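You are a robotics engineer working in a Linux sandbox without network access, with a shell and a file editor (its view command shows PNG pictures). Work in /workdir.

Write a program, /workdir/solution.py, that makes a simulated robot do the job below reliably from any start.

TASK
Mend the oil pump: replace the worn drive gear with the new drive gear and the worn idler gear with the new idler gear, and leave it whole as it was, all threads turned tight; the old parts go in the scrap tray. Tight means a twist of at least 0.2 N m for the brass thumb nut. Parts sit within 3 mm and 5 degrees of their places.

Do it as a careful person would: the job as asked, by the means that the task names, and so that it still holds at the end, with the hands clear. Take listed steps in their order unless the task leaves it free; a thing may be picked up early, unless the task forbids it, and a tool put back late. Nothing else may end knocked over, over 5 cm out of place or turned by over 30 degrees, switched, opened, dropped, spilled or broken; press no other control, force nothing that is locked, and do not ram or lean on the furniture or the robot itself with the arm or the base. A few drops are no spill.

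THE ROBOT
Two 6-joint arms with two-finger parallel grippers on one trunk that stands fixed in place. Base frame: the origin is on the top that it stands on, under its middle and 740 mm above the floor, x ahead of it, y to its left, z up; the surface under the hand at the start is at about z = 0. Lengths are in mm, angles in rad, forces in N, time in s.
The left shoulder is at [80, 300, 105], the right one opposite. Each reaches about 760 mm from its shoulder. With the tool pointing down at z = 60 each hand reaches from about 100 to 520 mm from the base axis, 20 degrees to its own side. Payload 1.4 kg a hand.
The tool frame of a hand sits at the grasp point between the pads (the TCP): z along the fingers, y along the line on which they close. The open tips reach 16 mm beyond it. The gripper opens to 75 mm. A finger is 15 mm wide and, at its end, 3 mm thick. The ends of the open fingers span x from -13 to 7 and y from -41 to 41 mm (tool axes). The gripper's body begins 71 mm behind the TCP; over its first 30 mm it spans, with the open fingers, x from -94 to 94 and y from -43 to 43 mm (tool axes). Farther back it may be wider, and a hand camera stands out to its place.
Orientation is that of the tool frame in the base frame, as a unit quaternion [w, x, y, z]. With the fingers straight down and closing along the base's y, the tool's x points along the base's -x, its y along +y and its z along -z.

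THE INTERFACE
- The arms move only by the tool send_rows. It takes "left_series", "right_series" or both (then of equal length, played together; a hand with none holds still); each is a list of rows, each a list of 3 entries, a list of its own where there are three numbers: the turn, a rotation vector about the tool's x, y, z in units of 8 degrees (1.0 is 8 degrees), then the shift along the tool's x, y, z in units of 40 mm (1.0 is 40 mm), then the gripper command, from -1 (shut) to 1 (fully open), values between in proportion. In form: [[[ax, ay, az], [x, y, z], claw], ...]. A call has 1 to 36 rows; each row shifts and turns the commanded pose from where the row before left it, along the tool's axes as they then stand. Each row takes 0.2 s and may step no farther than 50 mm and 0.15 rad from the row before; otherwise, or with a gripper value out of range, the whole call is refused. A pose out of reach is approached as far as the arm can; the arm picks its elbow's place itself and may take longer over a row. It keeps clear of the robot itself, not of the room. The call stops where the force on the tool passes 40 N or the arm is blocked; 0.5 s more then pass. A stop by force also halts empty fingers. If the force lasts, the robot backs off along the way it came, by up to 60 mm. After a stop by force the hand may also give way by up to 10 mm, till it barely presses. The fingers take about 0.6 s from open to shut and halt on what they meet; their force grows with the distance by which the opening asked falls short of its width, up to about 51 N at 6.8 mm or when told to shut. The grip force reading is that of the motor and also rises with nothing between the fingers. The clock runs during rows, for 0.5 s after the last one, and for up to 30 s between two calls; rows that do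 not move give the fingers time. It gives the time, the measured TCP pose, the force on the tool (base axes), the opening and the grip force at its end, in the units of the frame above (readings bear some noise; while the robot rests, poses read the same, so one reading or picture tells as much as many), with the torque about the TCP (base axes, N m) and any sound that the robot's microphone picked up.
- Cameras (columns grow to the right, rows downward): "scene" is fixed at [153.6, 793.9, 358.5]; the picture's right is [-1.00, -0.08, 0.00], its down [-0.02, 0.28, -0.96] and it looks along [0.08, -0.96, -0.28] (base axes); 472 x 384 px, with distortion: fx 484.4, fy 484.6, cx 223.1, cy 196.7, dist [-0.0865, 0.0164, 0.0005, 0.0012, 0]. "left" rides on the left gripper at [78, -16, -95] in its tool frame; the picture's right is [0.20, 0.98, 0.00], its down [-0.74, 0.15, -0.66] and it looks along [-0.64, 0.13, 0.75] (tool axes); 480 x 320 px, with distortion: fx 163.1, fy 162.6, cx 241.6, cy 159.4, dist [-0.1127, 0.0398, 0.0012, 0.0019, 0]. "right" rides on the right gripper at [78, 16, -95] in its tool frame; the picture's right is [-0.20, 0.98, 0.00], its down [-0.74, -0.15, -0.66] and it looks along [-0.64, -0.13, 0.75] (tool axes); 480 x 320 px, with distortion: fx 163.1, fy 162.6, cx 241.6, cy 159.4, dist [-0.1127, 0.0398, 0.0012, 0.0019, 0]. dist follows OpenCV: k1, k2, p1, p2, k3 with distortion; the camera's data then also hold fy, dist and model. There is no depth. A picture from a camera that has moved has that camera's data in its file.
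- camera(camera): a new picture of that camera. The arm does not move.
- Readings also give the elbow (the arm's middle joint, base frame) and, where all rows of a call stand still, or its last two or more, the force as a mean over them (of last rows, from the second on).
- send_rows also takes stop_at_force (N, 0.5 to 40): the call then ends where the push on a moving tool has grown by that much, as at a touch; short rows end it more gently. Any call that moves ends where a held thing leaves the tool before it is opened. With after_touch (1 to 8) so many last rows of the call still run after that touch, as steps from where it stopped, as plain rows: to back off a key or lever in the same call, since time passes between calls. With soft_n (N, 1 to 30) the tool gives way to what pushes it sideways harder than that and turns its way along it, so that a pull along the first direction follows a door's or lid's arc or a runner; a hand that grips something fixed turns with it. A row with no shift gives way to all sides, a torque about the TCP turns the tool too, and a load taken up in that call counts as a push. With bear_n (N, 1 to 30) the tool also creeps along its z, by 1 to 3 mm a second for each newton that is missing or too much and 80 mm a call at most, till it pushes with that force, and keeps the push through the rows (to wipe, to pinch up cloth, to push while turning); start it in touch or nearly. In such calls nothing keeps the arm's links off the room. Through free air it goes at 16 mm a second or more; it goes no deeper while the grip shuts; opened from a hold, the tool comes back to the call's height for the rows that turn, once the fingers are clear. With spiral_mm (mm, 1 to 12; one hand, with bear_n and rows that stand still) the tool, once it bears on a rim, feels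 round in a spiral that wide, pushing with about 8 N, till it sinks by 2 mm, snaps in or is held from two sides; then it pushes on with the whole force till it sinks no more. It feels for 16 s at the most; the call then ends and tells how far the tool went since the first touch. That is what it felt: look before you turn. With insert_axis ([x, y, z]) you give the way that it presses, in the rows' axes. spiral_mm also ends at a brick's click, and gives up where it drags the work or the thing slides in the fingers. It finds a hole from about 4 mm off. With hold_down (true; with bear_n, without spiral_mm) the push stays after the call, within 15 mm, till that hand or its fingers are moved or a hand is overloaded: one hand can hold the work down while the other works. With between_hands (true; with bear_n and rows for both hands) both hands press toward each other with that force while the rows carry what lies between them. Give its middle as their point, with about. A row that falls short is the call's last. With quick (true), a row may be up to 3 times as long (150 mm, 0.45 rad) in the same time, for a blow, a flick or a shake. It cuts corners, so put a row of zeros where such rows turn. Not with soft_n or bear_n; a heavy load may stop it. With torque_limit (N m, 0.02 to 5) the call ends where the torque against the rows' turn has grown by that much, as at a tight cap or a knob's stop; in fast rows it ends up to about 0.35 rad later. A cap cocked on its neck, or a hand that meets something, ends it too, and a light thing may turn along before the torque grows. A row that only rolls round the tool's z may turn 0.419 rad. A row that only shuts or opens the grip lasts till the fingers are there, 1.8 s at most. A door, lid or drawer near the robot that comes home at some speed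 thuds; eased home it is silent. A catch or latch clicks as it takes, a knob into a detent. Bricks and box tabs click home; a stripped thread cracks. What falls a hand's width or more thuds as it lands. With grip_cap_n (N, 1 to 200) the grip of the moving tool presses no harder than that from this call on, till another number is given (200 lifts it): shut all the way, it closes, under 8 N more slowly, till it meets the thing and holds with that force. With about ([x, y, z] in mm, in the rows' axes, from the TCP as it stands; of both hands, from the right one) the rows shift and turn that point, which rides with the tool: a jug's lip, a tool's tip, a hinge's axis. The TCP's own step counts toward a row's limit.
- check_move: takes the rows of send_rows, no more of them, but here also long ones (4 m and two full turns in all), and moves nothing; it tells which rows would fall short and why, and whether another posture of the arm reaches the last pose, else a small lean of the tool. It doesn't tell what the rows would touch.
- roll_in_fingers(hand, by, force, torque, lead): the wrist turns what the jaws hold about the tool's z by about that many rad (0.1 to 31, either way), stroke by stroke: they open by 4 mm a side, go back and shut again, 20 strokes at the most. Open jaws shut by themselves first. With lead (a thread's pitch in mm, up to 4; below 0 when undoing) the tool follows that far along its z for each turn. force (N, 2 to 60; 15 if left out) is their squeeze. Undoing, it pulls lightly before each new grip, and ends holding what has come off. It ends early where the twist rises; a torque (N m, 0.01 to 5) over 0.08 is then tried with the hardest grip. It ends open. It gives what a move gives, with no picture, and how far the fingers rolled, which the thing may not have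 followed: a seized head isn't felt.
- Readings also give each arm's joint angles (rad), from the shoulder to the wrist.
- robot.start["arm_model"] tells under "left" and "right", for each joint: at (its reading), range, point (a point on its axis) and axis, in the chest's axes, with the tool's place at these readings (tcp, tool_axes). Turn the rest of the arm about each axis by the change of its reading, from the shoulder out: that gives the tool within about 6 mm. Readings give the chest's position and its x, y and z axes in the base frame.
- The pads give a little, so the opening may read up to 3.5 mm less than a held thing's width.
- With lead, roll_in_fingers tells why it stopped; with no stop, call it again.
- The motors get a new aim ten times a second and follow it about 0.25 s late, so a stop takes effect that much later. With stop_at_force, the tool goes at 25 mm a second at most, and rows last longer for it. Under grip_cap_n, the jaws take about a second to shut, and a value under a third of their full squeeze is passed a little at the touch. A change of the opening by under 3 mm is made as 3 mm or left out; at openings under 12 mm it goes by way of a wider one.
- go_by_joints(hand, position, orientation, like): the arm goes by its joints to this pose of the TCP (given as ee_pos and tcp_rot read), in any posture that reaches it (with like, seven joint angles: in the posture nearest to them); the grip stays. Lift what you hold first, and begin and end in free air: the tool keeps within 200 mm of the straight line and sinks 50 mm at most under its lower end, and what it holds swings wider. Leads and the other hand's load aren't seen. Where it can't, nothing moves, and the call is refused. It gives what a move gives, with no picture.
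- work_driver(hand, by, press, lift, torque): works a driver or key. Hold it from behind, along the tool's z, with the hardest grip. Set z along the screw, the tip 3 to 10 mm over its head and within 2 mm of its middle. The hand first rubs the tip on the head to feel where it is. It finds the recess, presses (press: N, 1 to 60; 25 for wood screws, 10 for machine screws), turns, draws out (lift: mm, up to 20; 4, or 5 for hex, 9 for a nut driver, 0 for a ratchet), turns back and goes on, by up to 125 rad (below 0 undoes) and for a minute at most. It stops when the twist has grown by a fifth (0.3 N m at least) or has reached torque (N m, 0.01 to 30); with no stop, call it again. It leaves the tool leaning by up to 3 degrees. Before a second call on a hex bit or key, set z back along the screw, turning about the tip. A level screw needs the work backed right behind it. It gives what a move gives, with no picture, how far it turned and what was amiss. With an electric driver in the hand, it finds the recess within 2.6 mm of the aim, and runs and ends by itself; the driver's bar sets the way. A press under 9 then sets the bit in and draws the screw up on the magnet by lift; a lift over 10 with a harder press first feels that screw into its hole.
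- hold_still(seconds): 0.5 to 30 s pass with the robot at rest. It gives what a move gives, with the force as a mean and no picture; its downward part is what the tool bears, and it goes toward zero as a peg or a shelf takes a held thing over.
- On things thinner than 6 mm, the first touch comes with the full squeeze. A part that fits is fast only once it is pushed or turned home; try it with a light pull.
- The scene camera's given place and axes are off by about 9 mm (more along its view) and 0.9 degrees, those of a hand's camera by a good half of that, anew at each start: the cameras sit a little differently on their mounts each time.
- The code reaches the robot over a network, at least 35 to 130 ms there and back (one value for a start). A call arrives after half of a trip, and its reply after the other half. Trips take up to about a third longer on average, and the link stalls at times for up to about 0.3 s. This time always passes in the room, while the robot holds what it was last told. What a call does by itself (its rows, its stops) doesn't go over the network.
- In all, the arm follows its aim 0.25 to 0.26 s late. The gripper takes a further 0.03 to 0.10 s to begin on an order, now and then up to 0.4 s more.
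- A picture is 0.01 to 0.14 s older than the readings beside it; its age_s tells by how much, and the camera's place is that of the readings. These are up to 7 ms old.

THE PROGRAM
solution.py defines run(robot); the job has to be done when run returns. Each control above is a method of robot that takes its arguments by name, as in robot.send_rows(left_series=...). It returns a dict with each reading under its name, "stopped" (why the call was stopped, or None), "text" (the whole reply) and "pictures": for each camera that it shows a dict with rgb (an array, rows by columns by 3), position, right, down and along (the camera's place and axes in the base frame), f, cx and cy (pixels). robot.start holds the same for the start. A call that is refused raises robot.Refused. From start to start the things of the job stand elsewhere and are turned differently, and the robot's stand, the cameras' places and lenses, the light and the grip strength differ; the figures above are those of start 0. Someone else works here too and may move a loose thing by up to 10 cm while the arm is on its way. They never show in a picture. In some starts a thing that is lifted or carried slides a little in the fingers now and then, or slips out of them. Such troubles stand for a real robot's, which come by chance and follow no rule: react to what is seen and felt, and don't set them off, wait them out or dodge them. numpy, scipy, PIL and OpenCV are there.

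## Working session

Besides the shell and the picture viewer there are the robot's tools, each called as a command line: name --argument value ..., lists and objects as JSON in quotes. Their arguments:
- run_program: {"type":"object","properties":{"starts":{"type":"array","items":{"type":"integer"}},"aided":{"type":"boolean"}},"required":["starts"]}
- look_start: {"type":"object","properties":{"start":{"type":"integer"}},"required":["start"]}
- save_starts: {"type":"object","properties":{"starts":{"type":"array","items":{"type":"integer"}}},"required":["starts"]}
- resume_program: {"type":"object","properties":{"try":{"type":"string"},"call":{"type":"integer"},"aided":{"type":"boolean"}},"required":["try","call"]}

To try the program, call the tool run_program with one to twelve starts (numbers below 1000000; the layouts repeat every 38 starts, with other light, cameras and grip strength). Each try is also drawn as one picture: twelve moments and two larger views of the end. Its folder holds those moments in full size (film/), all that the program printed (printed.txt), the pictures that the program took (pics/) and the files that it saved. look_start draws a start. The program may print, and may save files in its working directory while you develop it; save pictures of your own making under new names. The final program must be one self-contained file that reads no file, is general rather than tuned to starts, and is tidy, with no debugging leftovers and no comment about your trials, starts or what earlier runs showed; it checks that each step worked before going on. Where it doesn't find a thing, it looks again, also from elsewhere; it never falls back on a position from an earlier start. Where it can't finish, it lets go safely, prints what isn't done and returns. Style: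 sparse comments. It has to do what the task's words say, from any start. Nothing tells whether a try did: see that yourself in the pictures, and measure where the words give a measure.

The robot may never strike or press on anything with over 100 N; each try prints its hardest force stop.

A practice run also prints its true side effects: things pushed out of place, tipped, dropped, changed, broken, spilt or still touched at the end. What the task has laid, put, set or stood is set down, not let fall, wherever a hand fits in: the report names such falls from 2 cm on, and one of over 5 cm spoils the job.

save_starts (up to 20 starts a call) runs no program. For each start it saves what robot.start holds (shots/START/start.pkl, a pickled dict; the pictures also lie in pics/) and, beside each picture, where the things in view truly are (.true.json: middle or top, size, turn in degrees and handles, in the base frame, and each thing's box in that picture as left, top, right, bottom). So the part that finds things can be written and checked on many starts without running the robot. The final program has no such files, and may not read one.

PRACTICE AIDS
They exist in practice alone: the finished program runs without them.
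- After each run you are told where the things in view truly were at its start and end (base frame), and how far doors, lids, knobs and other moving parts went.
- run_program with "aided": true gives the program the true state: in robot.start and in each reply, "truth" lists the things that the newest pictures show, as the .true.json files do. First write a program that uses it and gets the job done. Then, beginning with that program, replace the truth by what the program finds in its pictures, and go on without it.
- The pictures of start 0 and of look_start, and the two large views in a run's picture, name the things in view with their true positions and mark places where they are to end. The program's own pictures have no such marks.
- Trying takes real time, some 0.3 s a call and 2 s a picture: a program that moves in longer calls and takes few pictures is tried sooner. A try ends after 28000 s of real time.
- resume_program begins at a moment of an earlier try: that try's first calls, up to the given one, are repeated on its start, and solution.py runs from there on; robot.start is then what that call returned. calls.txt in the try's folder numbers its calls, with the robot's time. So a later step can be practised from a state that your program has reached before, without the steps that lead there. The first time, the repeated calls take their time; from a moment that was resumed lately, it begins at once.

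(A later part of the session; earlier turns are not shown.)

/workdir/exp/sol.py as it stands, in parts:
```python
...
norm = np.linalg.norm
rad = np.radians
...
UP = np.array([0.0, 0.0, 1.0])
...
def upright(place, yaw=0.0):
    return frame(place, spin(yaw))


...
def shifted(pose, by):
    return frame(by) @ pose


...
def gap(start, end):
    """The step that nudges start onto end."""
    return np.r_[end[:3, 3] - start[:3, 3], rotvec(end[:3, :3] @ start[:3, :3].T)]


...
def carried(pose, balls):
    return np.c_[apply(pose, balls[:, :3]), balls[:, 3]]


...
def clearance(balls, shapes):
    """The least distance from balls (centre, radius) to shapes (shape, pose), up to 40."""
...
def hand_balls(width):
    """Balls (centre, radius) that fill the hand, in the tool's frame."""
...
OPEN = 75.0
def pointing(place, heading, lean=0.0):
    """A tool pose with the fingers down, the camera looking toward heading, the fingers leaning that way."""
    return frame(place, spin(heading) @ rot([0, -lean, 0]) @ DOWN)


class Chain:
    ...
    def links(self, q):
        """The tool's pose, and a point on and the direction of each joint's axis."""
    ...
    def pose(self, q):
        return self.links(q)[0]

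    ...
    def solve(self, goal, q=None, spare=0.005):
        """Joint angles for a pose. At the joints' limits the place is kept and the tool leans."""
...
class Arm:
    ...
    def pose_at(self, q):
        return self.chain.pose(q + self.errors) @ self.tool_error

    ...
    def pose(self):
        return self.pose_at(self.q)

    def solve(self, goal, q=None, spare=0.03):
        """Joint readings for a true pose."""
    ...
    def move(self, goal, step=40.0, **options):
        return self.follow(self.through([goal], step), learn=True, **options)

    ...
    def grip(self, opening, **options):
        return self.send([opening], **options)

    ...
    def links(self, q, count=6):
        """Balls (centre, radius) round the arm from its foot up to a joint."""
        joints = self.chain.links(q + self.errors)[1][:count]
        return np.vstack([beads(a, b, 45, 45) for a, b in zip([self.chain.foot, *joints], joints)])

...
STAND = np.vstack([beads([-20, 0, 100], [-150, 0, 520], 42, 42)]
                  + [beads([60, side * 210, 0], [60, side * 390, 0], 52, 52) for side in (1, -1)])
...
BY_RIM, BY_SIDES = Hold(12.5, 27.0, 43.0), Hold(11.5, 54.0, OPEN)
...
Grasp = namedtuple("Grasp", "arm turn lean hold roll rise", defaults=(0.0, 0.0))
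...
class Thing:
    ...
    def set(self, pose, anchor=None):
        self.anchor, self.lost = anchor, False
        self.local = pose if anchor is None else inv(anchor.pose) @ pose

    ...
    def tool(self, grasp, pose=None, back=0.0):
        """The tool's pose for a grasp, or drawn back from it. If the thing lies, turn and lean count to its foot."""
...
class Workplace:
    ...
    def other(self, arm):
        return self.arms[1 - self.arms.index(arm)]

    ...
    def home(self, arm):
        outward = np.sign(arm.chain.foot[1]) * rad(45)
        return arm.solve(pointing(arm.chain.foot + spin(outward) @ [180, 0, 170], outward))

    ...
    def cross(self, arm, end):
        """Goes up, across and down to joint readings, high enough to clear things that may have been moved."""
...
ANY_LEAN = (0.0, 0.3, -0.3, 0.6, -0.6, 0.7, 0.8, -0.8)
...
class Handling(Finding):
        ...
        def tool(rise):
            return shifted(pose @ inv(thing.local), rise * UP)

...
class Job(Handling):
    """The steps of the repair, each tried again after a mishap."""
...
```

```bash
cd /workdir && cat src/h_finding.py && sed -n 1,188p src/c_shapes.py
```

```text
# ---------------------------------------------------------------- keeping track of things

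SURE = 0.08


class Finding(Workplace):
    """Corrects what is known by looking, and searches for what is lost."""

    def sight_pump(self, shot, *but):
        """Corrects an arm's readings by a shot of the pump."""
        fitted = [thing for thing in self.things if thing.anchor is self.survey and thing.kind not in GEARS
                  and thing not in but]
        parts = PUMP + [shape for thing in fitted for shape in placed(thing.parts, thing.local)]
        self.survey.sight(shot, parts, self.shapes("pump", *fitted))
        return shot

    def sight(self, arm, thing, doubt):
        """Corrects a thing's pose by a look at it."""
        shot = arm.look()
        if thing.anchor is self.survey or self.on_pump(thing):
            self.sight_pump(shot)
        if thing.anchor is self.survey:
            return
        view = view_of(shot, thing.parts, self.shapes(thing))
        if len(view[1](thing.pose)) < 40:
            return
        best = -np.inf, None
        for phase in thing.phases:
            if best[0] < thing.like + 0.15:
                pose = fit_resting(thing.pose @ phase, view, doubt).pose
                best = max(best, (likeness(pose, view), pose), key=by_score)
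        if best[0] < thing.like or self.mistaken(thing, best[1]):
            self.miss(thing, f"the {thing.name} is not where it was")
        thing.set(best[1], thing.anchor)
        self.check_way_up(thing, shot)

    def check_way_up(self, thing, shot):
        thing.signs += end_signs(thing, thing.pose, shot, self.shapes(thing))
        if speak_against(thing.signs, 0.25):
            thing.set(thing.overturned(thing.pose), thing.anchor)
            thing.signs = thing.signs[:, ::-1]
            raise Trouble(f"the {thing.name} is the other way round")

    def sight_held(self, shot):
        """Corrects a held thing's pose in the fingers."""
        thing = self.held_by(shot.arm)
        self.must(shot.arm, True)
        view, axes = view_of(shot, thing.parts, self.shapes(thing)), np.kron(np.eye(2), shot.tool[:3, :3])
        spread = axes @ spread_of([1.2, 0.5, 0.8], [0.5, 1.2, 1.5]) @ axes.T
        pose = fit_edges(thing.pose, [view], spread, (3, 2, 1.5, 1.5)).pose
        best = likeness(pose, view), pose
        if best[0] < thing.like + 0.3:
            for tip, phase in itertools.product((0, -0.15, 0.15), thing.phases):
                guess = slide(nudged(thing.pose @ phase, axes @ [0, 0, 0, 0, tip, 0]), view, 8)
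                pose = fit_edges(guess, [view], axes @ spread_of([2, 0.7, 3], [1, 5, 3]) @ axes.T).pose
                best = max(best, (likeness(pose, view) - 0.08, pose), key=by_score)
        if best[0] > thing.like:
            thing.set(best[1], shot.arm)
        if thing.kind == "nut":
            self.check_way_up(thing, shot)

    def miss(self, thing, why):
        thing.lose()
        raise Trouble(why)

    def find(self, *wanted):
        """Looks for lost things: round where the first was last seen, if anywhere, then all over the bench."""
        last, finds = wanted[0].place * [1, 1, 0] if wanted[0].pose[:3, 3].any() else None, []
        for aside, least in ((0.0, 0.0), (0.4, -0.025), (-0.4, -0.05), (0.2, -0.07)):
            if last is not None and self.was_over_pump(wanted[0]):
                self.search_pump(wanted[0], last)
            if last is not None and wanted[0].lost:
                finds += self.search(wanted, self.look_at(last, 4, 150, aside), last)
            if any(thing.lost for thing in wanted):
                finds += self.search(wanted, self.look_round(aside), last)
            self.accept(finds, least)
            if not any(thing.lost for thing in wanted):
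                return
        raise Missing("cannot find the " + " or the ".join(thing.name for thing in wanted if thing.lost))

    def was_over_pump(self, thing):
        return norm((thing.place - self.survey.pose[:3, 3])[:2]) < 130 and thing.place[2] > 45

    def alike(self, thing):
        """The other things, not lost, that look much the same."""
        return [other for other in self.things if other.hue is thing.hue and other is not thing and not other.lost
                and (other.kind in GEARS) == (thing.kind in GEARS)]

    def taken(self, thing):
        """The bench's cells at which there is no need to look for a thing."""
        taken = self.known([shape for shape in self.shapes(self.tray) if shape[0] is not PLATE])
        return taken & ~(self.deck() & self.was_over_pump(thing)) | footprint(
            [shape for other in self.alike(thing) for shape in other.shapes if other.anchor is not self.survey])

    def promise(self, thing, shots):
        """A map of the bench that is high where the shots show something like a thing."""
        radius, weight = {"nut": (12, 1), "cover": (40, 2)}.get(thing.kind, (14, 1))
        z, housing = self.levels() + thing.middle[2], placed(PUMP[1:], self.survey.pose)
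        hue = 1 - in_all(shots, z, colour, housing) if thing.hue is grey else in_all(shots, z, thing.hue, housing)
        share = in_all(shots, z, texture, housing) * hue * ~self.taken(thing)
        return weight * (blobs(share, radius) - 0.7 * blobs(share, 2.8 * radius))

    def search(self, wanted, shots, last=None):
        """Takes a close look at each place where the shots show something like a wanted thing. Returns the finds."""
        sought = next(thing for thing in wanted if thing.lost)
        if sought is self.tray:
            self.search_tray(shots)
        if sought is self.tray or len(shots) < 2:
            return []
        score = self.promise(sought, shots)
        score *= (np.min([arm.reach(BENCH) for arm in self.arms], 0) < 540) & (BENCH[..., 0] > -45)
        rank, finds = score * (1 - 0.5 * footprint(self.fixtures, 28)), []
        if last is not None:
            rank *= (1 - 0.6 * self.busy * ~self.deck()) / (1 + (apart(last) / 150) ** 2)
        for place in sought.misses:
            rank *= np.where(apart(place) < 20, 0.4, 1)
        for cell in peaks(rank, 7, 40):
            missing = [thing for thing in wanted if thing.lost]
            if missing and score[cell] > 0.1 and not self.taken(missing[0])[cell]:
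                sought.misses.append(BENCH[cell])
                finds += self.identify(missing, BENCH[cell] + self.levels()[cell] * UP)
                self.accept(finds, SURE)
        self.accept(finds, 0.0)
        return finds

    def identify(self, wanted, place):
        """What a close look at a place may show: (likeness to spare, thing, pose, end signs)."""
        thing, shots, others, finds = wanted[0], self.look_at(place, 3), self.shapes(), []
        if len(shots) < 2:
            return finds
        for shot in shots if norm((place - self.survey.pose[:3, 3])[:2]) < 110 else ():
            self.sight_pump(shot)
        score = self.promise(thing, shots) * (apart(place) < 35)
        cell, = peaks(score, 1, 0)
        rivals = [other.place for other in self.alike(thing) if other.anchor is not self.survey]
        for tilts in thing.tilts if score[cell] > 0.05 else ():
            poses = recognise(thing, BENCH[cell] + self.levels()[cell] * UP, shots, others, tilts, rivals)
            finds += [judge(each, poses, shots, others) for each in wanted]
            if max(row[0] for row in finds) > thing.like / 2:
                break
        return finds

    def accept(self, finds, least):
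        for spare, thing, pose, signs in sorted(finds, key=lambda row: -row[0]):
            in_metal = clearance(carried(pose, thing.dots), placed(PUMP[1:], self.survey.pose)) < -7
            if spare > least and thing.lost and not self.mistaken(thing, pose) and not in_metal:
                inside = not self.tray.lost and (
                    np.abs(apply(inv(self.tray.pose) @ pose, thing.middle) - 15 * UP) < (62, 52, 25)).all()
                thing.set(pose, self.tray if inside else None)
                thing.signs, thing.misses = signs, thing.misses[:-1]

    def search_tray(self, shots):
        for pose in slabs(shots, 15, red, 150, 130)[:1] if shots else ():
            self.tray.set(pose)
            for shot in self.look_at(pose[:3, 3], 1, 135):
                view = view_of(shot, TRAY, self.shapes(self.tray))
                fits = [fit_resting(pose @ upright([0, 0, 0], turn), view, 10) for turn in (0, np.pi / 2)]
                self.tray.set(max(fits, key=lambda fit: fit.support).pose)

    def search_pump(self, thing, near):
        """Looks whether a thing has come to rest in a pocket or on a stud."""
        middle = (near + self.survey.pose[:3, 3]) / 2 + DECK * UP
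        views = [view_of(self.sight_pump(shot), thing.parts, self.shapes()) for shot in self.look_at(middle, 2, 150)]
        best = thing.like + 0.1, None
        for (y, z), phase in itertools.product(thing.perches, thing.phases):
            guess = self.survey.pose @ frame([0, y, z]) @ phase
            pose = fit_edges(guess, views, spread_of([0.7, 0.7, 4], [2, 2, 6])).pose
            if views and not self.mistaken(thing, pose):
                best = max(best, (np.mean([likeness(pose, view) for view in views]), pose), key=by_score)
        if best[1] is not None:
            thing.set(best[1], self.survey)

    def mistaken(self, thing, pose):
        """Whether a known thing that looks much the same is at that pose."""
        place = apply(pose, thing.middle)
        return any(norm((other.place - place) * [1, 1, 0.8]) < thing.spacing for other in self.alike(thing))

# ---------------------------------------------------------------- shapes

def disc(radius, x=0.0, y=0.0):
    a = np.linspace(0, 2 * np.pi, 48, endpoint=False)
    return np.c_[x + radius * np.cos(a), y + radius * np.sin(a)]


def box(x0, x1, y0, y1):
    return np.array([[x0, y0], [x1, y0], [x1, y1], [x0, y1]], float)


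def hull(*outlines):
    return cv2.convexHull(np.vstack(outlines).astype(np.float32))[:, 0].astype(float)


def rim(outline, z, kind=ANY, spacing=2.0):
    closed = np.vstack([outline, outline[:1]])
    return Edges.line(np.c_[closed, np.full(len(closed), z)], None, kind, spacing)


class Shape:
    """Upright prisms (outline, foot, top, kind of its outline or None), further rims, and holes (outline, floor)."""

    GRID = 0.25

    def __init__(self, prisms, rims=(), holes=(), spacing=1.5):
        self.prisms, self.rims = prisms, list(rims)
        self.ends = [(rim(outline, z, kind, spacing), outward) for outline, foot, top, kind in prisms
                     if kind is not None for z, outward in ((top, 1), (foot, -1))]
        self.solids = [(rim(hull(outline), 0, spacing=6), foot, top) for outline, foot, top, _ in prisms]
        self.hollows = [(rim(outline, 0, spacing=6), floor) for outline, floor in holes]
        self.cloud = np.vstack([side.points + z * UP for side, *ends in self.solids for z in ends])
        corners = np.vstack([p[0] for p in prisms])
        self.low = np.r_[corners.min(0) - 2, min(p[1] for p in prisms)]
        self.high = np.r_[corners.max(0) + 2, max(p[2] for p in prisms)]
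        cells = tuple(np.ceil((self.high - self.low)[1::-1] / self.GRID).astype(int) + 1)
        self.foot, self.top = np.full(cells, 1e3, np.float32), np.full(cells, -1e3, np.float32)
        for outline, foot, top, _ in prisms:
            inside = self.raster(outline)
            self.foot[inside] = np.minimum(self.foot[inside], foot)
            self.top[inside] = np.maximum(self.top[inside], top)
        for outline, floor in holes:
            inside = self.raster(outline)
            self.top[inside] = np.minimum(self.top[inside], floor)
        kernel = cv2.getStructuringElement(cv2.MORPH_ELLIPSE, (5, 5))
        self.top, self.foot = cv2.erode(self.top, kernel) - 0.3, cv2.dilate(self.foot, kernel) - 0.01

    def raster(self, outline):
        mask = np.zeros(self.top.shape, np.uint8)
        cv2.fillPoly(mask, [np.round((outline - self.low[:2]) / self.GRID * 16).astype(np.int32)], 1, shift=4)
        return mask > 0

    def holds(self, points):
        i = ((points[..., 0] - self.low[0]) / self.GRID + 0.5).clip(0, self.top.shape[1] - 1).astype(int)
        j = ((points[..., 1] - self.low[1]) / self.GRID + 0.5).clip(0, self.top.shape[0] - 1).astype(int)
        return (points[..., 2] < self.top[j, i]) & (points[..., 2] > self.foot[j, i])

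    def distance(self, points):
        """About how far points are from the shape, below 0 inside it."""
        def beyond(side):
            return (points @ side.outward.T - (side.points * side.outward).sum(1)).max(1)

        least = np.inf
        for side, foot, top in self.solids:
            across, above = beyond(side), np.maximum(foot - points[:, 2], points[:, 2] - top)
            least = np.minimum(least, np.hypot(across.clip(0), above.clip(0)) + np.maximum(across, above).clip(None, 0))
        for side, floor in self.hollows:
            least = np.maximum(least, np.minimum(-beyond(side), points[:, 2] - floor))
        return least

    def edges(self, eye):
        """Rims, and the upright lines where flanks turn away from the eye."""
        parts = list(self.rims)
        for edges, outward in self.ends:
            flank = ((eye - edges.points) * edges.outward).sum(1) > 0
            face = (eye[2] - edges.points[0, 2]) * outward > 0
            parts.append(edges[flank | face if edges.kind[0] == ANY else flank ^ face])
        for outline, foot, top, kind in self.prisms:
            if kind is None:
                continue
            sides = np.roll(outline, -1, 0) - outline
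            normals = unit(sides[:, ::-1] * [1, -1])
            facing = ((eye[:2] - outline) * normals).sum(1) > 0
            convex = (np.roll(normals, 1, 0) * sides).sum(1) < 0
            for i in np.flatnonzero((facing != np.roll(facing, 1)) & convex):
                ends = [[*outline[i], foot + 0.7], [*outline[i], top - 0.7]]
                parts.append(Edges.line(ends, [*(normals[i] + normals[i - 1]), 0], kind, 1.5))
        return Edges.join(parts)


def clearance(balls, shapes):
    """The least distance from balls (centre, radius) to shapes (shape, pose), up to 40."""
    least = 40.0
    for shape, pose in shapes:
        local = apply(inv(pose), balls[:, :3])
        near = norm(np.maximum(shape.low - local, local - shape.high).clip(0), axis=1) - balls[:, 3] < least
        if near.any():
            least = min(least, (shape.distance(local[near]) - balls[near, 3]).min())
    return least


def hidden(points, eye, shape, pose):
    """Which points a shape at that pose hides from the eye."""
    back = inv(pose)
    points, eye = apply(back, points), apply(back, eye)
    ray = eye - points
    ray[np.abs(ray) < 1e-6] = 1e-6
    a, b = (shape.low - points) / ray, (shape.high - points) / ray
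    enter, leave = np.minimum(a, b).max(1).clip(0), np.maximum(a, b).min(1).clip(None, 1)
    result = np.zeros(len(points), bool)
    through = np.flatnonzero(leave > enter)
    if len(through):
        at = enter[through, None] + (leave - enter)[through, None] * np.linspace(0, 1, 70) ** 1.5
        result[through] = shape.holds(points[through, None] + at[..., None] * ray[through, None]).any(1)
    return result


class Finger:
    """The finger on the +y side of the tool, its pad at y = 0."""

    Z = np.array([14.7, 6.7, -1.3, -7.3, -16.3, -31.3, -43.3, -62.0, -75.0])
    OUTER = np.array([2.68, 4.18, 5.64, 6.48, 9.12, 15.54, 20.5, 27.0, 27.0])
    INNER = np.array([0.0, 0.17, 0.26, 0.69, 1.27, 2.21, 3.07, 4.0, 4.0])
    BACK = np.array([-4.0, -12.3, -19.3, -24.8, -33.2, -46.9, -58.5, -100.0, -100.0])
    FRONT = 6.2
    TIP = np.r_[np.c_[BACK, 0 * Z, Z][:4], [[FRONT, 0, Z[0]]]]
    low, high = np.array([-100.0, -0.5, -75.0]), np.array([8.0, 29.0, 16.0])

    @classmethod
    def holds(cls, points):
        x, y, z = np.moveaxis(points, -1, 0)
        outer, inner, back = (np.interp(-z, -cls.Z, side) for side in (cls.OUTER, cls.INNER, cls.BACK))
        return (x < cls.FRONT + 1.5) & (x > back - 1.5) & (y > inner - 0.5) & (y < outer + 1.5)

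    @classmethod
    def poses(cls, width):
        return [frame([0, side * width / 2, 0], np.diag([1.0, side, 1.0])) for side in (1, -1)]

    @classmethod
    def outline(cls, width, eye):
        """The edges of both fingers against the bench, in the tool's frame."""
        z, parts = cls.Z[:7], []
        for side, pose in zip((1, -1), cls.poses(width)):
            lines = [Edges.line(np.c_[cls.FRONT + 0 * z, cls.OUTER[:7], z], [0, 1, 0], DARK_IN, 1.5),
                     Edges.line([[cls.FRONT, 0.5, z[0]], [cls.FRONT, 2.2, z[0]]], UP, DARK_IN, 0.8)]
            if width / 2 - side * eye[1] > 12:
                lines.append(Edges.line(np.c_[cls.BACK[:7], cls.INNER[:7], z], [0, -1, 0], DARK_IN, 1.5))
            parts.append(Edges.join(lines).moved(pose))
        return Edges.join(parts)


@lru_cache
def hand_balls(width):
    """Balls (centre, radius) that fill the hand, in the tool's frame."""
    parts = [beads([x, -24, -91], [x, 24, -91], 22, 22) for x in (-75, -55, -35, -15)]
    parts += [beads([-44, 0, -110], [-44, 0, -170], 35, 35), beads([-84, 0, -166], [-44, 0, -240], 45, 45),
              beads([0, 0, -140], [60, 0, -135], 14, 14), beads([90, -22, -110], [90, 22, -110], 20, 20)]
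    for z in (14, 11, 8, 4.5, 1, -3, -7, -12, -18, -25, -33, -43, -55, -66):
        outer, inner, back = (np.interp(-z, -Finger.Z, side) for side in (Finger.OUTER, Finger.INNER, Finger.BACK))
        r = (outer - inner) / 2
        row = beads([Finger.FRONT - r, inner + r, z], [max(back, -94) + r, inner + r, z], 1.5 * r, 1.5 * r)
        parts += [carried(at, np.c_[row[:, :3], np.full(len(row), r)]) for at in Finger.poses(width)]
    return np.vstack(parts)


def visible(picture, edges, others):
    """Which of these edges show, with others (shape, pose) and the picture's own hand about."""
    shown = picture.shows(picture.project(edges.points))
    for shape, pose in list(others) + picture.hand:
        index = np.flatnonzero(shown)
        shown[index] = ~hidden(edges.points[index], picture.eye, shape, pose)
    return shown


def view_of(picture, parts, others=()):
    """A view for fit_edges of parts (shape, pose in the fitted frame) among others (shape, pose)."""

    def edges(pose):
        placed = [(shape, pose @ inner) for shape, inner in parts]
        local = Edges.join([shape.edges(apply(inv(at), picture.eye)).moved(inner)
                            for (shape, at), (_, inner) in zip(placed, parts)])
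        local = local[visible(picture, local.moved(pose), placed + list(others))]
        pixels = picture.project(apply(pose, local.points)).round() @ [1, 1000]
        return local[np.sort(np.unique(pixels, return_index=True)[1])]

    return picture, edges
```

```bash
cd /workdir && ls runs | tail -14; ls runs/054_start1037; head -c 1500 runs/054_start1037/printed.txt; echo; wc -l runs/054_start1037/calls.txt; sed -n '1,8p' runs/054_start1037/calls.txt | cut -c1-250; cat exp/y_state.py | head -80
```

```text
053_start1035
053_start1053
054_start1036
054_start1037
054_start1038
054_start1039
054_start1040
054_start1041
054_start1042
054_start1043
054_start1044
054_start1045
054_start1046
054_start1047
calls.txt
film
film.png
pics
printed.txt
solution.py
Trying to unscrew a thumb nut: the thumb nut slipped out
A thumb nut is tight: the twist reads 0.63 N m.
Trying to screw a thumb nut tight: the right arm was stopped: out of reach
Trying to screw a thumb nut tight: the right arm was stopped: out of reach
Trying to screw a thumb nut tight: the left arm was stopped: out of reach
Trying to screw a thumb nut tight: the left arm was stopped: out of reach
Trying to screw a thumb nut tight: the right arm was stopped: out of reach
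Trying to screw a thumb nut tight: the thumb nut needs another grasp
Trying to screw a thumb nut tight: the right arm was stopped: out of reach
Trying to screw a thumb nut tight: the right arm was stopped: out of reach
Trying to screw a thumb nut tight: the left arm was stopped: out of reach
Trying to screw a thumb nut tight: the left arm was stopped: out of reach
Trying to screw a thumb nut tight: the thumb nut needs another grasp
Trying to screw a thumb nut tight: the left arm was stopped: out of reach
Trying to screw a thumb nut tight: the right arm was stopped: out of reach
Trying to screw a thumb nut tight: the right arm was stopped: out of reach
Trying to screw a thumb nut tight: cannot reach the thumb nut
Trying to screw a thumb nut tight: the right arm was stopped: out of reach
Trying to screw a thumb nut tight: the fingers did not close on the thumb nut
Trying to screw a thumb nut tight: the right arm was stopped: out of reach
Trying to screw a thumb nut tight: the right arm was stopped: out of rea
888 runs/054_start1037/calls.txt
1 2.0 s send_rows
2 3.9 s send_rows
3 4.7 s send_rows
4 4.7 s camera
5 5.7 s send_rows
6 5.7 s camera
7 6.7 s send_rows
8 6.7 s camera
from dbg import *
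def rebuild(rec,start):
    S=pickle.load(open(f'/workdir/exp/state_{start}.pkl','rb'));rec.start=pickle.load(open(f'/workdir/shots/{start}/start.pkl','rb'))
    j=Job(rec);STATE['job']=j;r=rec.hold_still(seconds=.5)
    for a,m in zip(j.arms,S['mounts']): a.note(r);a.mount=m;a.goal=a.q;a.opening=a.width;a.relax()
    j.survey=Survey(j.arms,np.eye(4));j.survey.state,j.survey.spread=S['state'],S['spread'];j.survey.publish()
    j.fixtures+=[(LEAFLET[0][0],p) for p in S['leaf']];j.plain,j.busy=S['plain'],S['busy'];j.tray.set(S['tray'])
    for g in j.new: g.set(j.survey.pose@g.seat,j.survey)
    for g,x in zip(j.worn,(-30,30)): g.set(j.tray.pose@frame([x,0,4]),j.tray)
    j.active=max(j.arms,key=lambda a:norm(a.q-j.home(a)));return j
@guarded
def run(rec):
    t=rec.robot.start['time_s']
    if t>1000:
        j=rebuild(rec,1020);first=10
        for x in (j.cover,j.nuts[0]): x.set(j.survey.pose@x.seat,j.survey)
        j.nuts[1].set(upright([291,-156,0]));j.nuts[1].lose()
    else:
        j=rebuild(rec,1022);first=8
        j.nuts[0].set(upright([152,103,0]));j.nuts[1].set(upright([241,-209,0]));j.cover.set(upright([194,-338,0]));j.cover.lose()
    STATE['k']=first-1;steps=j.steps()[first:];j.steps=lambda:steps
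    Job.__getstate__=lambda s:{k:v for k,v in s.__dict__.items() if k!='steps'}
    j.work()
```

```bash
cd /workdir && cat /tmp/r6.py; cat tools/mcx.py; cat tools/near.py; cat tools/build.py; ls exp tools
```

```text
import sys;sys.path.insert(0,'/workdir/tools')
from replay import *
def parts(j,arm,q,balls,shapes):
    true, read = carried(arm.pose_at(q), balls), carried(arm.chain.pose(q), balls);other=j.other(arm);out=[(true[:, 2] - true[:, 3]).min(), clearance(true, shapes)]
    for body, near in ((arm.links(q - arm.errors, 3) + [0, 0, 0, 14], read[balls[:, 3] < 40]),(other.links(j.home(other)) + [0, 0, 0, 25],read[balls[:, 3] > 4]),(STAND, read[balls[:, 3] > 4])):
        out.append((cdist(near[:, :3], body[:, :3]) - near[:, 3:] - body[:, 3]).min())
    return np.round(out)
def ready(run):
    j=pickle.load(open(f'/tmp/{run}.pkl','rb'))
    for g in j.new: g.set(j.survey.pose@g.seat,j.survey)
    for g,x in zip(j.worn,(-30,30)): g.set(j.tray.pose@frame([x,0,4]),j.tray)
    j.robot.hi=1e9;return j
def at(j,n):
    i=next(i for i,p in enumerate(j.robot.pics) if p[0]==n);return shot_of(j.arms[SIDES.index(j.robot.pics[i][1])],i)
if __name__=='__main__':
    j=ready('048_start1022');c=j.cover
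    j.nuts[0].set(upright([152,103,0]));j.nuts[1].set(upright([241,-209,0]));c.lose()
    shots=[at(j,n) for n in (404,409,412)];c.set(recognise(c,np.array([194,-338,0.]),shots,j.shapes(),(0,),[])[-1]);print(c.pose[:3,3],np.degrees(yaw_of(c.pose)))
    arm=j.arms[1];print(arm.chain.foot,arm.chain.limits.round(2))
    for turn in (0,np.pi):
        for lean in (-.6,-.3,0,.2,.4,.6):
            g=Grasp(arm,turn,lean,BY_SIDES);t=c.tool(g,back=3);q=arm.solve(t)
            print(round(turn,1),lean,q.round(2),(gap(arm.pose_at(q),t)*DEG).round(1),parts(j,arm,q,hand_balls(OPEN),j.shapes(c)),round(j.grasp_cost(c,c.pose,g),1))
    j=ready('048_start1020');n=j.nuts[1];n.lose();arm=j.arms[0]
    s=at(j,665);print(s.tool[:3,3])
    shots=[at(j,p[0]) for p in j.robot.pics if 640<p[0]<660][-3:];print([s.n for s in shots])
    n.set(recognise(n,np.array([291,-156,0.]),shots,j.shapes(),ANY_TILT,[])[-1]);print(n.place,n.pose[:3,2])
    for k in (665,774,777,787,808):
        s=at(j,k);p=fit_resting(n.pose,view_of(s,NUT,j.shapes(n)),8).pose
        print(k,s.tool[:3,3].round(),parts(j,arm,arm.q,hand_balls(43),j.shapes(n)),apply(p,n.middle).round(),p[:3,2],round(likeness(p,view_of(s,NUT,j.shapes(n))),2))
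"""mcx.py seed n: how often no way across is found between random poses that the planner allows."""
from mc import *
rng=np.random.default_rng(int(sys.argv[1]));runs=[f.split('/')[-2] for f in sorted(glob.glob('/workdir/runs/04[3-6]_*/ck_8.pkl'))]
def follow(a,path,**k): a.q=path[-1];a.reply=dict(a.reply,stopped=None);return True
Arm.follow=follow
def rand(j,arm):
    while True:
        p=np.r_[j.survey.pose[:2,3]+rng.normal(0,170,2),rng.uniform(15,60)];t=pointing(p,rng.uniform(0,6.28),rng.choice(ANY_LEAN))
        if p[0]>20 and j.cost(arm,[t,shifted(t,20*UP)],43,j.shapes())<9: return arm.solve(shifted(t,45*UP))
bad=n=0;rooms=[]
for i in range(int(sys.argv[2])):
    run=rng.choice(runs);j=fresh(load(run,8));arm=j.arms[rng.integers(2)];arm.width=43;j.active=arm
    a,b,h=rand(j,arm),rand(j,arm),j.home(arm)
    for name,s,e in (('out',h,a),('home',a,h),('between',a,b)):
        arm.q=s;n+=1
        try: j.cross(arm,e)
        except Trouble: bad+=1;print(run,name,arm.side,arm.pose_at(s)[:3,3],s,'->',arm.pose_at(e)[:3,3],e)
print(bad,'of',n)
"""near.py RUN x y z first_call [count]: crops of the program's own pictures round a point."""
from dev import *
run=sys.argv[1];P=np.array(list(map(float,sys.argv[2:5])));first=int(sys.argv[5]);count=int(sys.argv[6]) if len(sys.argv)>6 else 8
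last=int(sys.argv[7]) if len(sys.argv)>7 else 1e9
L=[]
for f in glob.glob(f'/workdir/runs/{run}/pics/*.json'):
    n=int(f.split('/')[-1].split('_')[0])
    if n<first or n>last or 'true' in f: continue
    j=json.load(open(f));j['rgb']=cv2.imread(f[:-5]+'.png')[...,::-1];p=Picture(j);p.rgb=j["rgb"];c=p.project(P)
    if p.shows(c,25): L.append((norm(p.eye-P),n,p,c))
L.sort(key=lambda r:r[0]);ims=[];seen=[]
for d,n,p,c in L:
    if any(norm(p.eye-e)<25 for e in seen): continue
    seen.append(p.eye);r=50;c=np.clip(c,r,p.size-r).astype(int)
    im=cv2.resize(p.rgb[c[1]-r:c[1]+r,c[0]-r:c[0]+r],None,fx=3,fy=3,interpolation=cv2.INTER_CUBIC);cv2.putText(im,f'{n} d{d:.0f}',(3,14),0,.5,(255,0,0),1);ims.append(im)
    if len(ims)==count: break
while len(ims)%4: ims.append(0*ims[0])
cv2.imwrite('/workdir/view/a.png',np.vstack([np.hstack(ims[i:i+4]) for i in range(0,len(ims),4)])[...,::-1])
import glob,sys
src=''.join(open(f).read() for f in sorted(glob.glob('/workdir/src/*.py')))
open('/workdir/exp/sol.py','w').write(src)
if len(sys.argv)>1:
    if sys.argv[1]=='final': open('/workdir/solution.py','w').write(src)
    else: open('/workdir/solution.py','w').write(f"import sys\nsys.path.insert(0,'/workdir/exp')\n"+open(f'/workdir/exp/{sys.argv[1]}.py').read())
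exp:
__pycache__
dbg.py
e1.py
final_047.py
final_053.py
harness.py
kin.py
lib0.py
lib1.py
near.pkl
nuts.pkl
nuts_j.pkl
sol.py
state_1020.pkl
state_1022.pkl
x1.py
x10.py
x11.py
x12.py
x13.py
x14.py
x15.py
x16.py
x17.py
x2.py
x3.py
x4.py
x5.py
x6.py
x7.py
x8.py
x9.py
y.py
y_drop.py
y_plain.py
y_state.py

tools:
build.py
carry.py
cases.py
dev.py
ed.py
gearcases.py
layouts.py
lg.py
mc.py
mcm.py
mcx.py
near.py
nuts.py
pics.py
pulls.py
rec.py
rec2.py
refine.py
replay.py
sheet.py
slips.py
stock.py
t1.py
t2.py
table.py
track.py
verify.py
vt.py
```

```bash
cd /workdir && cat /tmp/r1.py; cat /tmp/r8.py; cat /tmp/r4.py; cat exp/dbg.py; sed -n '1,60p' tools/replay.py; tail -5 runs/054_start1037/printed.txt; awk 'NR>560 && NR<620' runs/054_start1037/calls.txt | cut -c1-150
```

```text
import sys;sys.path.insert(0,'/workdir/tools')
from replay import *
j=Job(Fake(sys.argv[1]))
def stop(*a): raise Trouble('end')
j.find=stop
try: j.take_stock(None)
except Trouble as t: print(t)
print(j.survey.pose[:3,3],[(t.name,t.lost,t.place) for t in j.new])
pickle.dump((j,CASES),open(f'/tmp/{sys.argv[1]}.pkl','wb'))
import sys;sys.path.insert(0,'/tmp')
from r6 import *
for run in ('048_start1020','048_start1022'):
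    j=ready(run)
    pickle.dump(dict(state=j.survey.state,spread=j.survey.spread,mounts=[a.mount for a in j.arms],leaf=[p for s,p in j.fixtures[1:]],plain=j.plain,busy=j.busy,tray=j.tray.pose),open(f'/workdir/exp/state_{run[-4:]}.pkl','wb'))
import sys;sys.path.insert(0,'/workdir/tools')
from replay import *
j=Job(Fake(sys.argv[1]));lo,hi=int(sys.argv[2]),int(sys.argv[3])
for i,(n,side,_,_) in enumerate(j.robot.pics):
    if lo<=n<=hi:
        a=j.arms[SIDES.index(side)];s=shot_of(a,i);t=a.chain.pose(a.q)
        print(n,side[0],t[:3,3].round(0),'z',t[:3,2].round(2),'y',t[:3,1].round(2),'q',a.q.round(2))
"""Development only: logs the job's inner steps."""
import sol,harness,time,os,sys
from sol import *
from harness import *
def R(): return harness.REC
OUT=[]
_oi=Picture.__init__
def _pi(s,raw,pose=None): _oi(s,raw,pose);s.rgb=np.asarray(raw['rgb'])
Picture.__init__=_pi
Arm.force=property(lambda a:np.array(a.reply[a.side+'_force']))
def log(*a):
    r=R();t=r.last['time_s'] if r.last else 0
    s=f'[{r.n} {t:.0f}] '+' '.join(str(x) for x in a)
    open('log.txt','a').write(s+'\n')
def P(pose): return np.r_[pose[:3,3],np.degrees(pose[:2,2]),np.degrees(yaw_of(pose))].round(1)
def truth(thing):
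    key={'nut':'nut','cover':'cover','tray':'tray'}.get(thing.kind,thing.name)
    L=[t for t in getattr(R(),'raw_truth',[]) if key in t['name'] and 'centre' in t]
    if not L: return ''
    t=min(L,key=lambda t:norm(np.array(t['centre'][:2])-thing.pose[:2,3]))
    return f"T{t['centre'][:2]} z{t['foot_top_z'][0]} y{t['yaw']} t{t['tilt']}"
def wrap_m(cls,name,after=None,before=None):
    o=getattr(cls,name)
    def f(*a,**k):
        if before: before(*a,**k)
        t=time.time();r=o(*a,**k)
        if after: after(r,time.time()-t,*a,**k)
        return r
    setattr(cls,name,f)
STATE={}
def keep(r,t,arm):
    j=STATE.get('job');rec=R()
    import cv2
    rec.keep(STATE.get('step',''),r,q=r.q,side=arm.side,width=r.width,tool=r.tool,
             things=[(x.name,x.kind,x.pose,x.lost,type(x.anchor).__name__) for x in j.things],pump=j.survey.pose if j.survey else None)
    rec.shots[-1]['truth']=None
wrap_m(Arm,'look',keep)
LIKES=[]
ol=sol.likeness
def lk(p,v): r=ol(p,v);LIKES.append(r);return r
sol.likeness=lk
def L():
    s=' '.join(f'{x:.2f}' for x in LIKES[-4:]);LIKES.clear();return s
N=lambda:f'#{len(R().shots)-1}'
o_s=Survey.sight
def sg(s,shot,*a,**k):
    b=shot.refresh().tool.copy();r=o_s(s,shot,*a,**k)
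    if STATE['job'].survey: log('  pump',N(),f'{r:.2f}',(gap(b,shot.tool)*DEG).round(1))
    return r
Survey.sight=sg
o_h=Finding.sight
def hs(j,arm,thing,doubt):
    b=thing.pose;LIKES.clear()
    try: return o_h(j,arm,thing,doubt)
    finally:
        if thing.anchor is not j.survey: log('  sight',N(),thing.name,L(),P(thing.pose),'d',(thing.pose-b)[:3,3].round(1),truth(thing))
Finding.sight=hs
o_hh=Finding.sight_held
def hh(j,shot):
    arm=shot.arm;t=j.held_by(arm);b=t.local;LIKES.clear();o_hh(j,shot);log('  held',N(),L(),t.local[:3,3].round(1),'d',(gap(b,t.local)*DEG).round(1),'at',P(t.pose),'w',arm.width,truth(t))
Finding.sight_held=hh
o_r=sol.recognise
def rg(thing,place,shots,others,tilts,*a):
    t=time.time();r=o_r(thing,place,shots,others,tilts,*a);STATE['rec']=(place,len(tilts),f'{time.time()-t:.1f}s');return r
sol.recognise=rg
o_j=sol.judge
def jg(thing,poses,shots,others):
    LIKES.clear();r=o_j(thing,poses,shots,others)
    log('  judge',N(),thing.name,*STATE['rec'],f'spare {r[0]:.2f}',np.round(LIKES,2),apply(r[2],thing.middle).round(0),'tilt',round(np.degrees(tilt_of(r[2]))),r[3].ravel());return r
sol.judge=jg
wrap_m(Finding,'find',lambda r,t,j,*w:log(' FOUND',[(x.name,x.place.round(0),round(np.degrees(tilt_of(x.pose))),type(x.anchor).__name__,truth(x)) for x in w]))
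wrap_m(Finding,'search_pump',lambda r,t,j,thing,*a:log(' search_pump',N(),thing.name,'lost' if thing.lost else P(thing.local),f'{max(LIKES or [0]):.2f}',truth(thing)),lambda *a:LIKES.clear())
wrap_m(Job,'sort_gears',lambda r,t,j:log(' sort',r,[g.signs.ravel() for g in j.new]))
wrap_m(Handling,'choose',lambda r,t,j,thing,*a:log(' choose',thing.name,r and (r.arm.side,round(r.turn,2),r.lean,r.hold.width,r.roll,r.rise),f'{t:.1f}s'))
wrap_m(Handling,'put',before=lambda j,arm,pose,*a:log(' put',arm.side,pose is not None and (P(pose),round(np.degrees(tilt_of(pose))))))
wrap_m(Handling,'let_go',before=lambda j,arm,*a:log(' let go',P(j.held_by(arm).pose),arm.force))
wrap_m(Handling,'close_on',lambda r,t,j,thing,g:log(' closed',thing.name,g.arm.width,(apply(inv(g.arm.pose)@thing.pose,g.hold.height*UP)-PINCH).round(1)))
wrap_m(Job,'strokes',lambda r,t,j,arm,nut:log('  strokes',arm.side,np.round(r,1)))
wrap_m(Job,'comes_off',lambda r,t,j,arm:log('  pull',r,arm.pose[2,3].round(1),arm.force))
def pressed(r,t,arm,poses,*a,**k):
    j=STATE['job'];h=j.held_by(arm)
    if h and h.seat is not None and norm(j.over_seat(h)[:2,3])<20: log('   press',P(j.over_seat(h)),arm.force)
wrap_m(Arm,'press',pressed)
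def sent(r,t,arm,*a,**k):
    if not r: log('   STOP',arm.side,P(arm.pose),arm.force,arm.reply[arm.side+'_torque'],extra(arm.reply)[-230:])
    elif 'heard' in arm.reply['text'] or 'sound' in arm.reply['text']: log('   SOUND',extra(arm.reply)[-200:])
wrap_m(Arm,'send',sent)
wrap_m(Job,'tighten',lambda r,t,j,arm,nut,*a:log('  tighten',r,[e[3][arm.side+'_torque'][2] for e in R().log[-10:] if e[1]=='send_rows']))
wrap_m(Job,'regrip',before=lambda j,arm,nut,*a:log('   stroke end',arm.twist,arm.force,'grip',arm.reply[arm.side+'_grip_force'],arm.width,'z',nut.local[2,3].round(1),truth(nut)))
o_fe=sol.fit_edges
def fe(pose,views,*a,**k):
    r=o_fe(pose,views,*a,**k)
    if sys._getframe(1).f_code.co_name=='check_down': log('  inspect',f'{r.support:.2f}',r.count,(gap(pose,r.pose)*DEG).round(1))
    return r
sol.fit_edges=fe
def begin(j,title,step,thing):
    STATE['job']=j;STATE['step']=title;log('STEP',title)
    k=STATE['k']=STATE.get('k',-1)+1
    pickle.dump((R().n,j),open(f'ck_{k}.pkl','wb'))
wrap_m(Job,'attempt',before=begin)
def pr(*a):
    print(*a);log('PRINT',*a)
    if sys.exc_info()[0] and not issubclass(sys.exc_info()[0],Trouble): print(traceback.format_exc()[-900:])
sol.print=pr
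def go(rec,run=None,first=0,last=99,ck=None):
    j=rec.restore(run,first if ck is None else ck) if run else Job(rec)
    STATE['job']=j;STATE['k']=first-1
    steps=j.steps()[first:last+1];j.steps=lambda:steps
    Job.__getstate__=lambda s:{k:v for k,v in s.__dict__.items() if k!='steps'}
    t=time.process_time();j.work();print('sim',rec.last['time_s'],'calls',rec.n,'pics',len(rec.shots),'cpu',round(time.process_time()-t))
"""Offline replay of an unaided try: ideal moves, the recorded picture nearest to each look."""
from dev import *
import dev
Workplace.leeway=0.0
class Fake:
    Refused=RuntimeError
    def __init__(s,run):
        s.start=pickle.load(open(f"/workdir/shots/{run.split('start')[1]}/start.pkl",'rb'));s.pics=[];s.cursor=0;s.lo,s.hi=0,1e9
        for f in sorted(glob.glob(f'/workdir/runs/{run}/pics/*.json'),key=lambda f:int(f.split('/')[-1].split('_')[0])):
            n,side=f.split('/')[-1][:-5].split('_')[:2]
            if int(n) and side in SIDES:
                j=json.load(open(f));j['rgb']=cv2.imread(f[:-5]+'.png')[...,::-1]
                u,_,v=np.linalg.svd(np.array([j['right'],j['down'],j['along']]).T);s.pics.append((int(n),side,j,frame(j['position'],u@v)))
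def send(a,steps,spare=2,**k):
    for x in steps:
        if np.isscalar(x): a.opening=a.width=x
        else: a.q=a.goal
    a.reply=dict(a.reply,stopped=None);return True
def shot_of(a,i):
    n,side,j,pose=a.robot.pics[i];shot=Shot(j);shot.rgb=j['rgb'];shot.n=n
    want=shot.pose@inv(a.given_mount);a.q=a.chain.solve(want,a.q if norm(gap(a.chain.pose(a.q),want)[3:])<.6 else None,-0.1);return shot.taken(a)
def look(a):
    r=a.robot;want=a.chain.pose(a.q)@a.given_mount
    d=[norm(gap(want,p)*[1,1,1,150,150,150])+(abs(i-r.cursor)>0)*6+min(abs(i-r.cursor),20)*.2+1e6*(side!=a.side or not r.lo<=n<=r.hi) for i,(n,side,j,p) in enumerate(r.pics)]
    i=int(np.argmin(d));r.cursor=i+1;shot=shot_of(a,i);shot.off=d[i];return shot
Arm.send,Arm.look,Arm.relax=send,look,lambda a:None
def crop_of(p,P,r=45,k=3,edges=None):
    c=np.clip(p.project(P),r,p.size-r).astype(int);box=(c[0]-r,c[1]-r,c[0]+r,c[1]+r);pts=[]
    if edges is not None and len(edges):
        px,n=edges.in_picture(p);a=agreement(p,px,n);pts=[(px[a>.3],(0,255,0)),(px[a<=.3],(255,0,0))]
    return zoom(dict(rgb=(255*(p.rgb/255.)**.7).astype(np.uint8)),box,k,pts)
def save(rows,name='a'):
    w=max(len(r) for r in rows);cv2.imwrite(f'/workdir/view/{name}.png',np.vstack([np.hstack(r+[0*r[0]]*(w-len(r))) for r in rows])[...,::-1])
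CASES=[]
o_judge,o_id=dev.judge,Finding.identify
def judge(thing,poses,shots,others):
    r=o_judge(thing,poses,shots,others);CASES.append((thing,poses,shots,others,r))
    print('   judge',thing.name,[s.n for s in shots],'off',[round(s.off) for s in shots],f'spare {r[0]:.2f}','like',np.round([likeness(p,view_of(s,thing.parts,others)) for p,s in zip(poses,shots)],2),
          apply(r[2],thing.middle).round(0),'tilt',round(np.degrees(tilt_of(r[2]))),r[3].ravel());return r
dev.judge=judge
def identify(j,wanted,place):
    print(' identify',place);return o_id(j,wanted,place)
Finding.identify=identify
Trying to screw a thumb nut tight: the fingers did not close on the thumb nut
Trying to screw a thumb nut tight: the right arm was stopped: out of reach
Trying to screw a thumb nut tight: the right arm was stopped: out of reach
Trying to screw a thumb nut tight: the right arm was stopped: out of reach
Not done: screw a thumb nut tight; see that the pump is whole
561 1068.0 s send_rows
562 1080.6 s send_rows
563 1087.9 s send_rows
564 1088.8 s send_rows
565 1088.9 s camera
566 1089.7 s go_by_joints
567 1090.5 s send_rows
568 1091.2 s go_by_joints
569 1092.0 s send_rows
570 1092.8 s go_by_joints
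571 1093.5 s send_rows
572 1094.3 s go_by_joints
573 1095.3 s send_rows
574 1097.6 s send_rows
575 1110.5 s send_rows
576 1117.1 s send_rows
577 1118.1 s send_rows
578 1118.1 s camera
579 1119.0 s go_by_joints
580 1119.9 s send_rows
581 1120.7 s go_by_joints
582 1121.4 s send_rows
583 1122.2 s go_by_joints
584 1123.0 s send_rows
585 1123.8 s go_by_joints
586 1124.7 s send_rows
587 1127.3 s send_rows
588 1139.7 s send_rows
589 1148.0 s send_rows
590 1149.0 s send_rows
591 1149.0 s camera
592 1150.0 s send_rows
593 1152.2 s send_rows
594 1163.5 s send_rows
595 1171.6 s send_rows
596 1172.3 s go_by_joints
597 1173.1 s send_rows
598 1173.8 s go_by_joints
599 1174.6 s send_rows
600 1175.6 s send_rows
601 1175.6 s camera
602 1176.4 s go_by_joints
603 1177.2 s send_rows
604 1178.0 s go_by_joints
605 1178.7 s send_rows
606 1179.5 s go_by_joints
607 1180.2 s send_rows
608 1181.0 s go_by_joints
609 1182.0 s send_rows
610 1184.3 s send_rows
611 1199.8 s send_rows
612 1207.8 s send_rows
613 1208.8 s send_rows
614 1208.8 s camera
615 1209.7 s go_by_joints
616 1210.4 s send_rows
617 1211.2 s go_by_joints
618 1212.0 s send_rows
619 1212.7 s go_by_joints
```

```bash
cd /workdir && cat > exp/y_guard.py <<'EOF'
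from sol import *
import pickle,time
def selfs(j,arm,q,balls):
    read = carried(arm.chain.pose(q), balls);other=j.other(arm);out=[]
    for body, near in ((arm.links(q - arm.errors, 3) + [0, 0, 0, 14], read[balls[:, 3] < 40]),(other.links(j.home(other)) + [0, 0, 0, 25],read[balls[:, 3] > 4]),(STAND, read[balls[:, 3] > 4])):
        out.append((cdist(near[:, :3], body[:, :3]) - near[:, 3:] - body[:, 3]).min())
    return np.array(out)
def run(robot):
    j=Job(robot)
    for arm in j.arms: arm.move(pointing([250, arm.chain.foot[1], 160], 0, -0.1))
    for arm in j.arms: j.cross(arm,j.home(arm));arm.grip(43.)
    rng=np.random.default_rng(1);out=[];nut=j.nuts[0];balls=hand_balls(43);t0=time.time()
    while len(out)<900:
        arm=j.arms[rng.integers(2)]
        p=np.array([rng.uniform(-20,230),rng.uniform(-440,440),0]);nut.set(upright(p))
        g=Grasp(arm,rng.uniform(0,6.283),rng.choice((0,0,0.2,0.4)+ANY_LEAN),BY_RIM)
        t=nut.tool(g);q=arm.solve(t)
        if norm(gap(arm.pose_at(q),t)*[1,1,1,100,100,100])>2 or q[2]<.5: continue
        s=selfs(j,arm,q,balls).min()
        if not -25<s<40: continue
        if clearance(carried(t,balls),j.fixtures)<-10: continue
        qs=[q]
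        for b in np.arange(4,77,4): qs.append(arm.solve(nut.tool(g,back=b),qs[-1]))
        qs=qs[::-1];top=arm.solve(shifted(arm.pose_at(qs[0]),50*UP),qs[0])
        path=list(np.linspace(arm.q,top,16)[1:])+qs
        rows=[];aim=arm.aim
        for q in path:
            nx=arm.chain.pose(q);shift,turn=gap(aim,nx).reshape(2,3)@aim[:3,:3]
            rows.append([(turn/rad(8)).round(6).tolist(),(shift/40).round(6).tolist(),2*43/OPEN-1]);aim=nx
        try: r=robot.check_move(**{arm.side+'_series':rows})
        except robot.Refused as e: r={'text':'REFUSED '+str(e)}
        if len(out)<2: print({k:v for k,v in r.items() if k!='pictures'})
        out.append(dict(side=arm.side,p=p,turn=g.turn,lean=g.lean,path=np.array(path),text=r['text'],homes=[a.q for a in j.arms]))
        if len(out)%50==0: pickle.dump(out,open('guard.pkl','wb'))
    print(time.time()-t0)
EOF
python3 tools/build.py y_guard && cat solution.py | head -3
```

```text
import sys
sys.path.insert(0,'/workdir/exp')
from sol import *
```

run_program --starts '[1037]'

```text
start 1037: the program ran to its end; ended at 101 s after 906 calls; force stops 0; side effects: none; picture: runs/056_start1037/film.png
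truly, at the start (base frame, mm): new drive gear middle [411.0, 233.0, 34.0], turned -154.0 degrees; new idler gear middle [420.0, 66.0, 25.0], turned -89.0 degrees; pump cover middle [320.0, -150.0, 79.0], turned -90.0 degrees; brass thumb nut middle [320.0, -88.0, 95.0], turned -90.0 degrees; brass thumb nut middle [320.0, -212.0, 95.0], turned -90.0 degrees; worn drive gear middle [320.0, -134.0, 69.0], turned -90.0 degrees; scrap tray top [263.0, -376.0, 4.0], turned -97.0 degrees; scrap tray middle [263.0, -376.0, 15.0], turned -97.0 degrees; leaflet middle [624.0, -23.0, 133.0], turned -72.0 degrees; exhaust valve box middle [60.0, -550.0, 14.0], turned -96.0 degrees
truly, at the end (base frame, mm): new drive gear middle [411.0, 233.0, 34.0], turned -154.0 degrees; new idler gear middle [420.0, 66.0, 25.0], turned -89.0 degrees; pump cover middle [320.0, -150.0, 79.0], turned -90.0 degrees; brass thumb nut middle [320.0, -88.0, 95.0], turned -90.0 degrees; brass thumb nut middle [320.0, -212.0, 95.0], turned -90.0 degrees; worn drive gear middle [320.0, -134.0, 69.0], turned -90.0 degrees; scrap tray top [263.0, -376.0, 4.0], turned -97.0 degrees; scrap tray middle [263.0, -376.0, 15.0], turned -97.0 degrees; exhaust valve box middle [60.0, -550.0, 14.0], turned -96.0 degrees
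{'stopped': None, 'text': 'every row is in reach', 'every row is in reach': ''}
{'stopped': None, 'text': 'every row is in reach', 'every row is in reach': ''}
182.62151670455933
```

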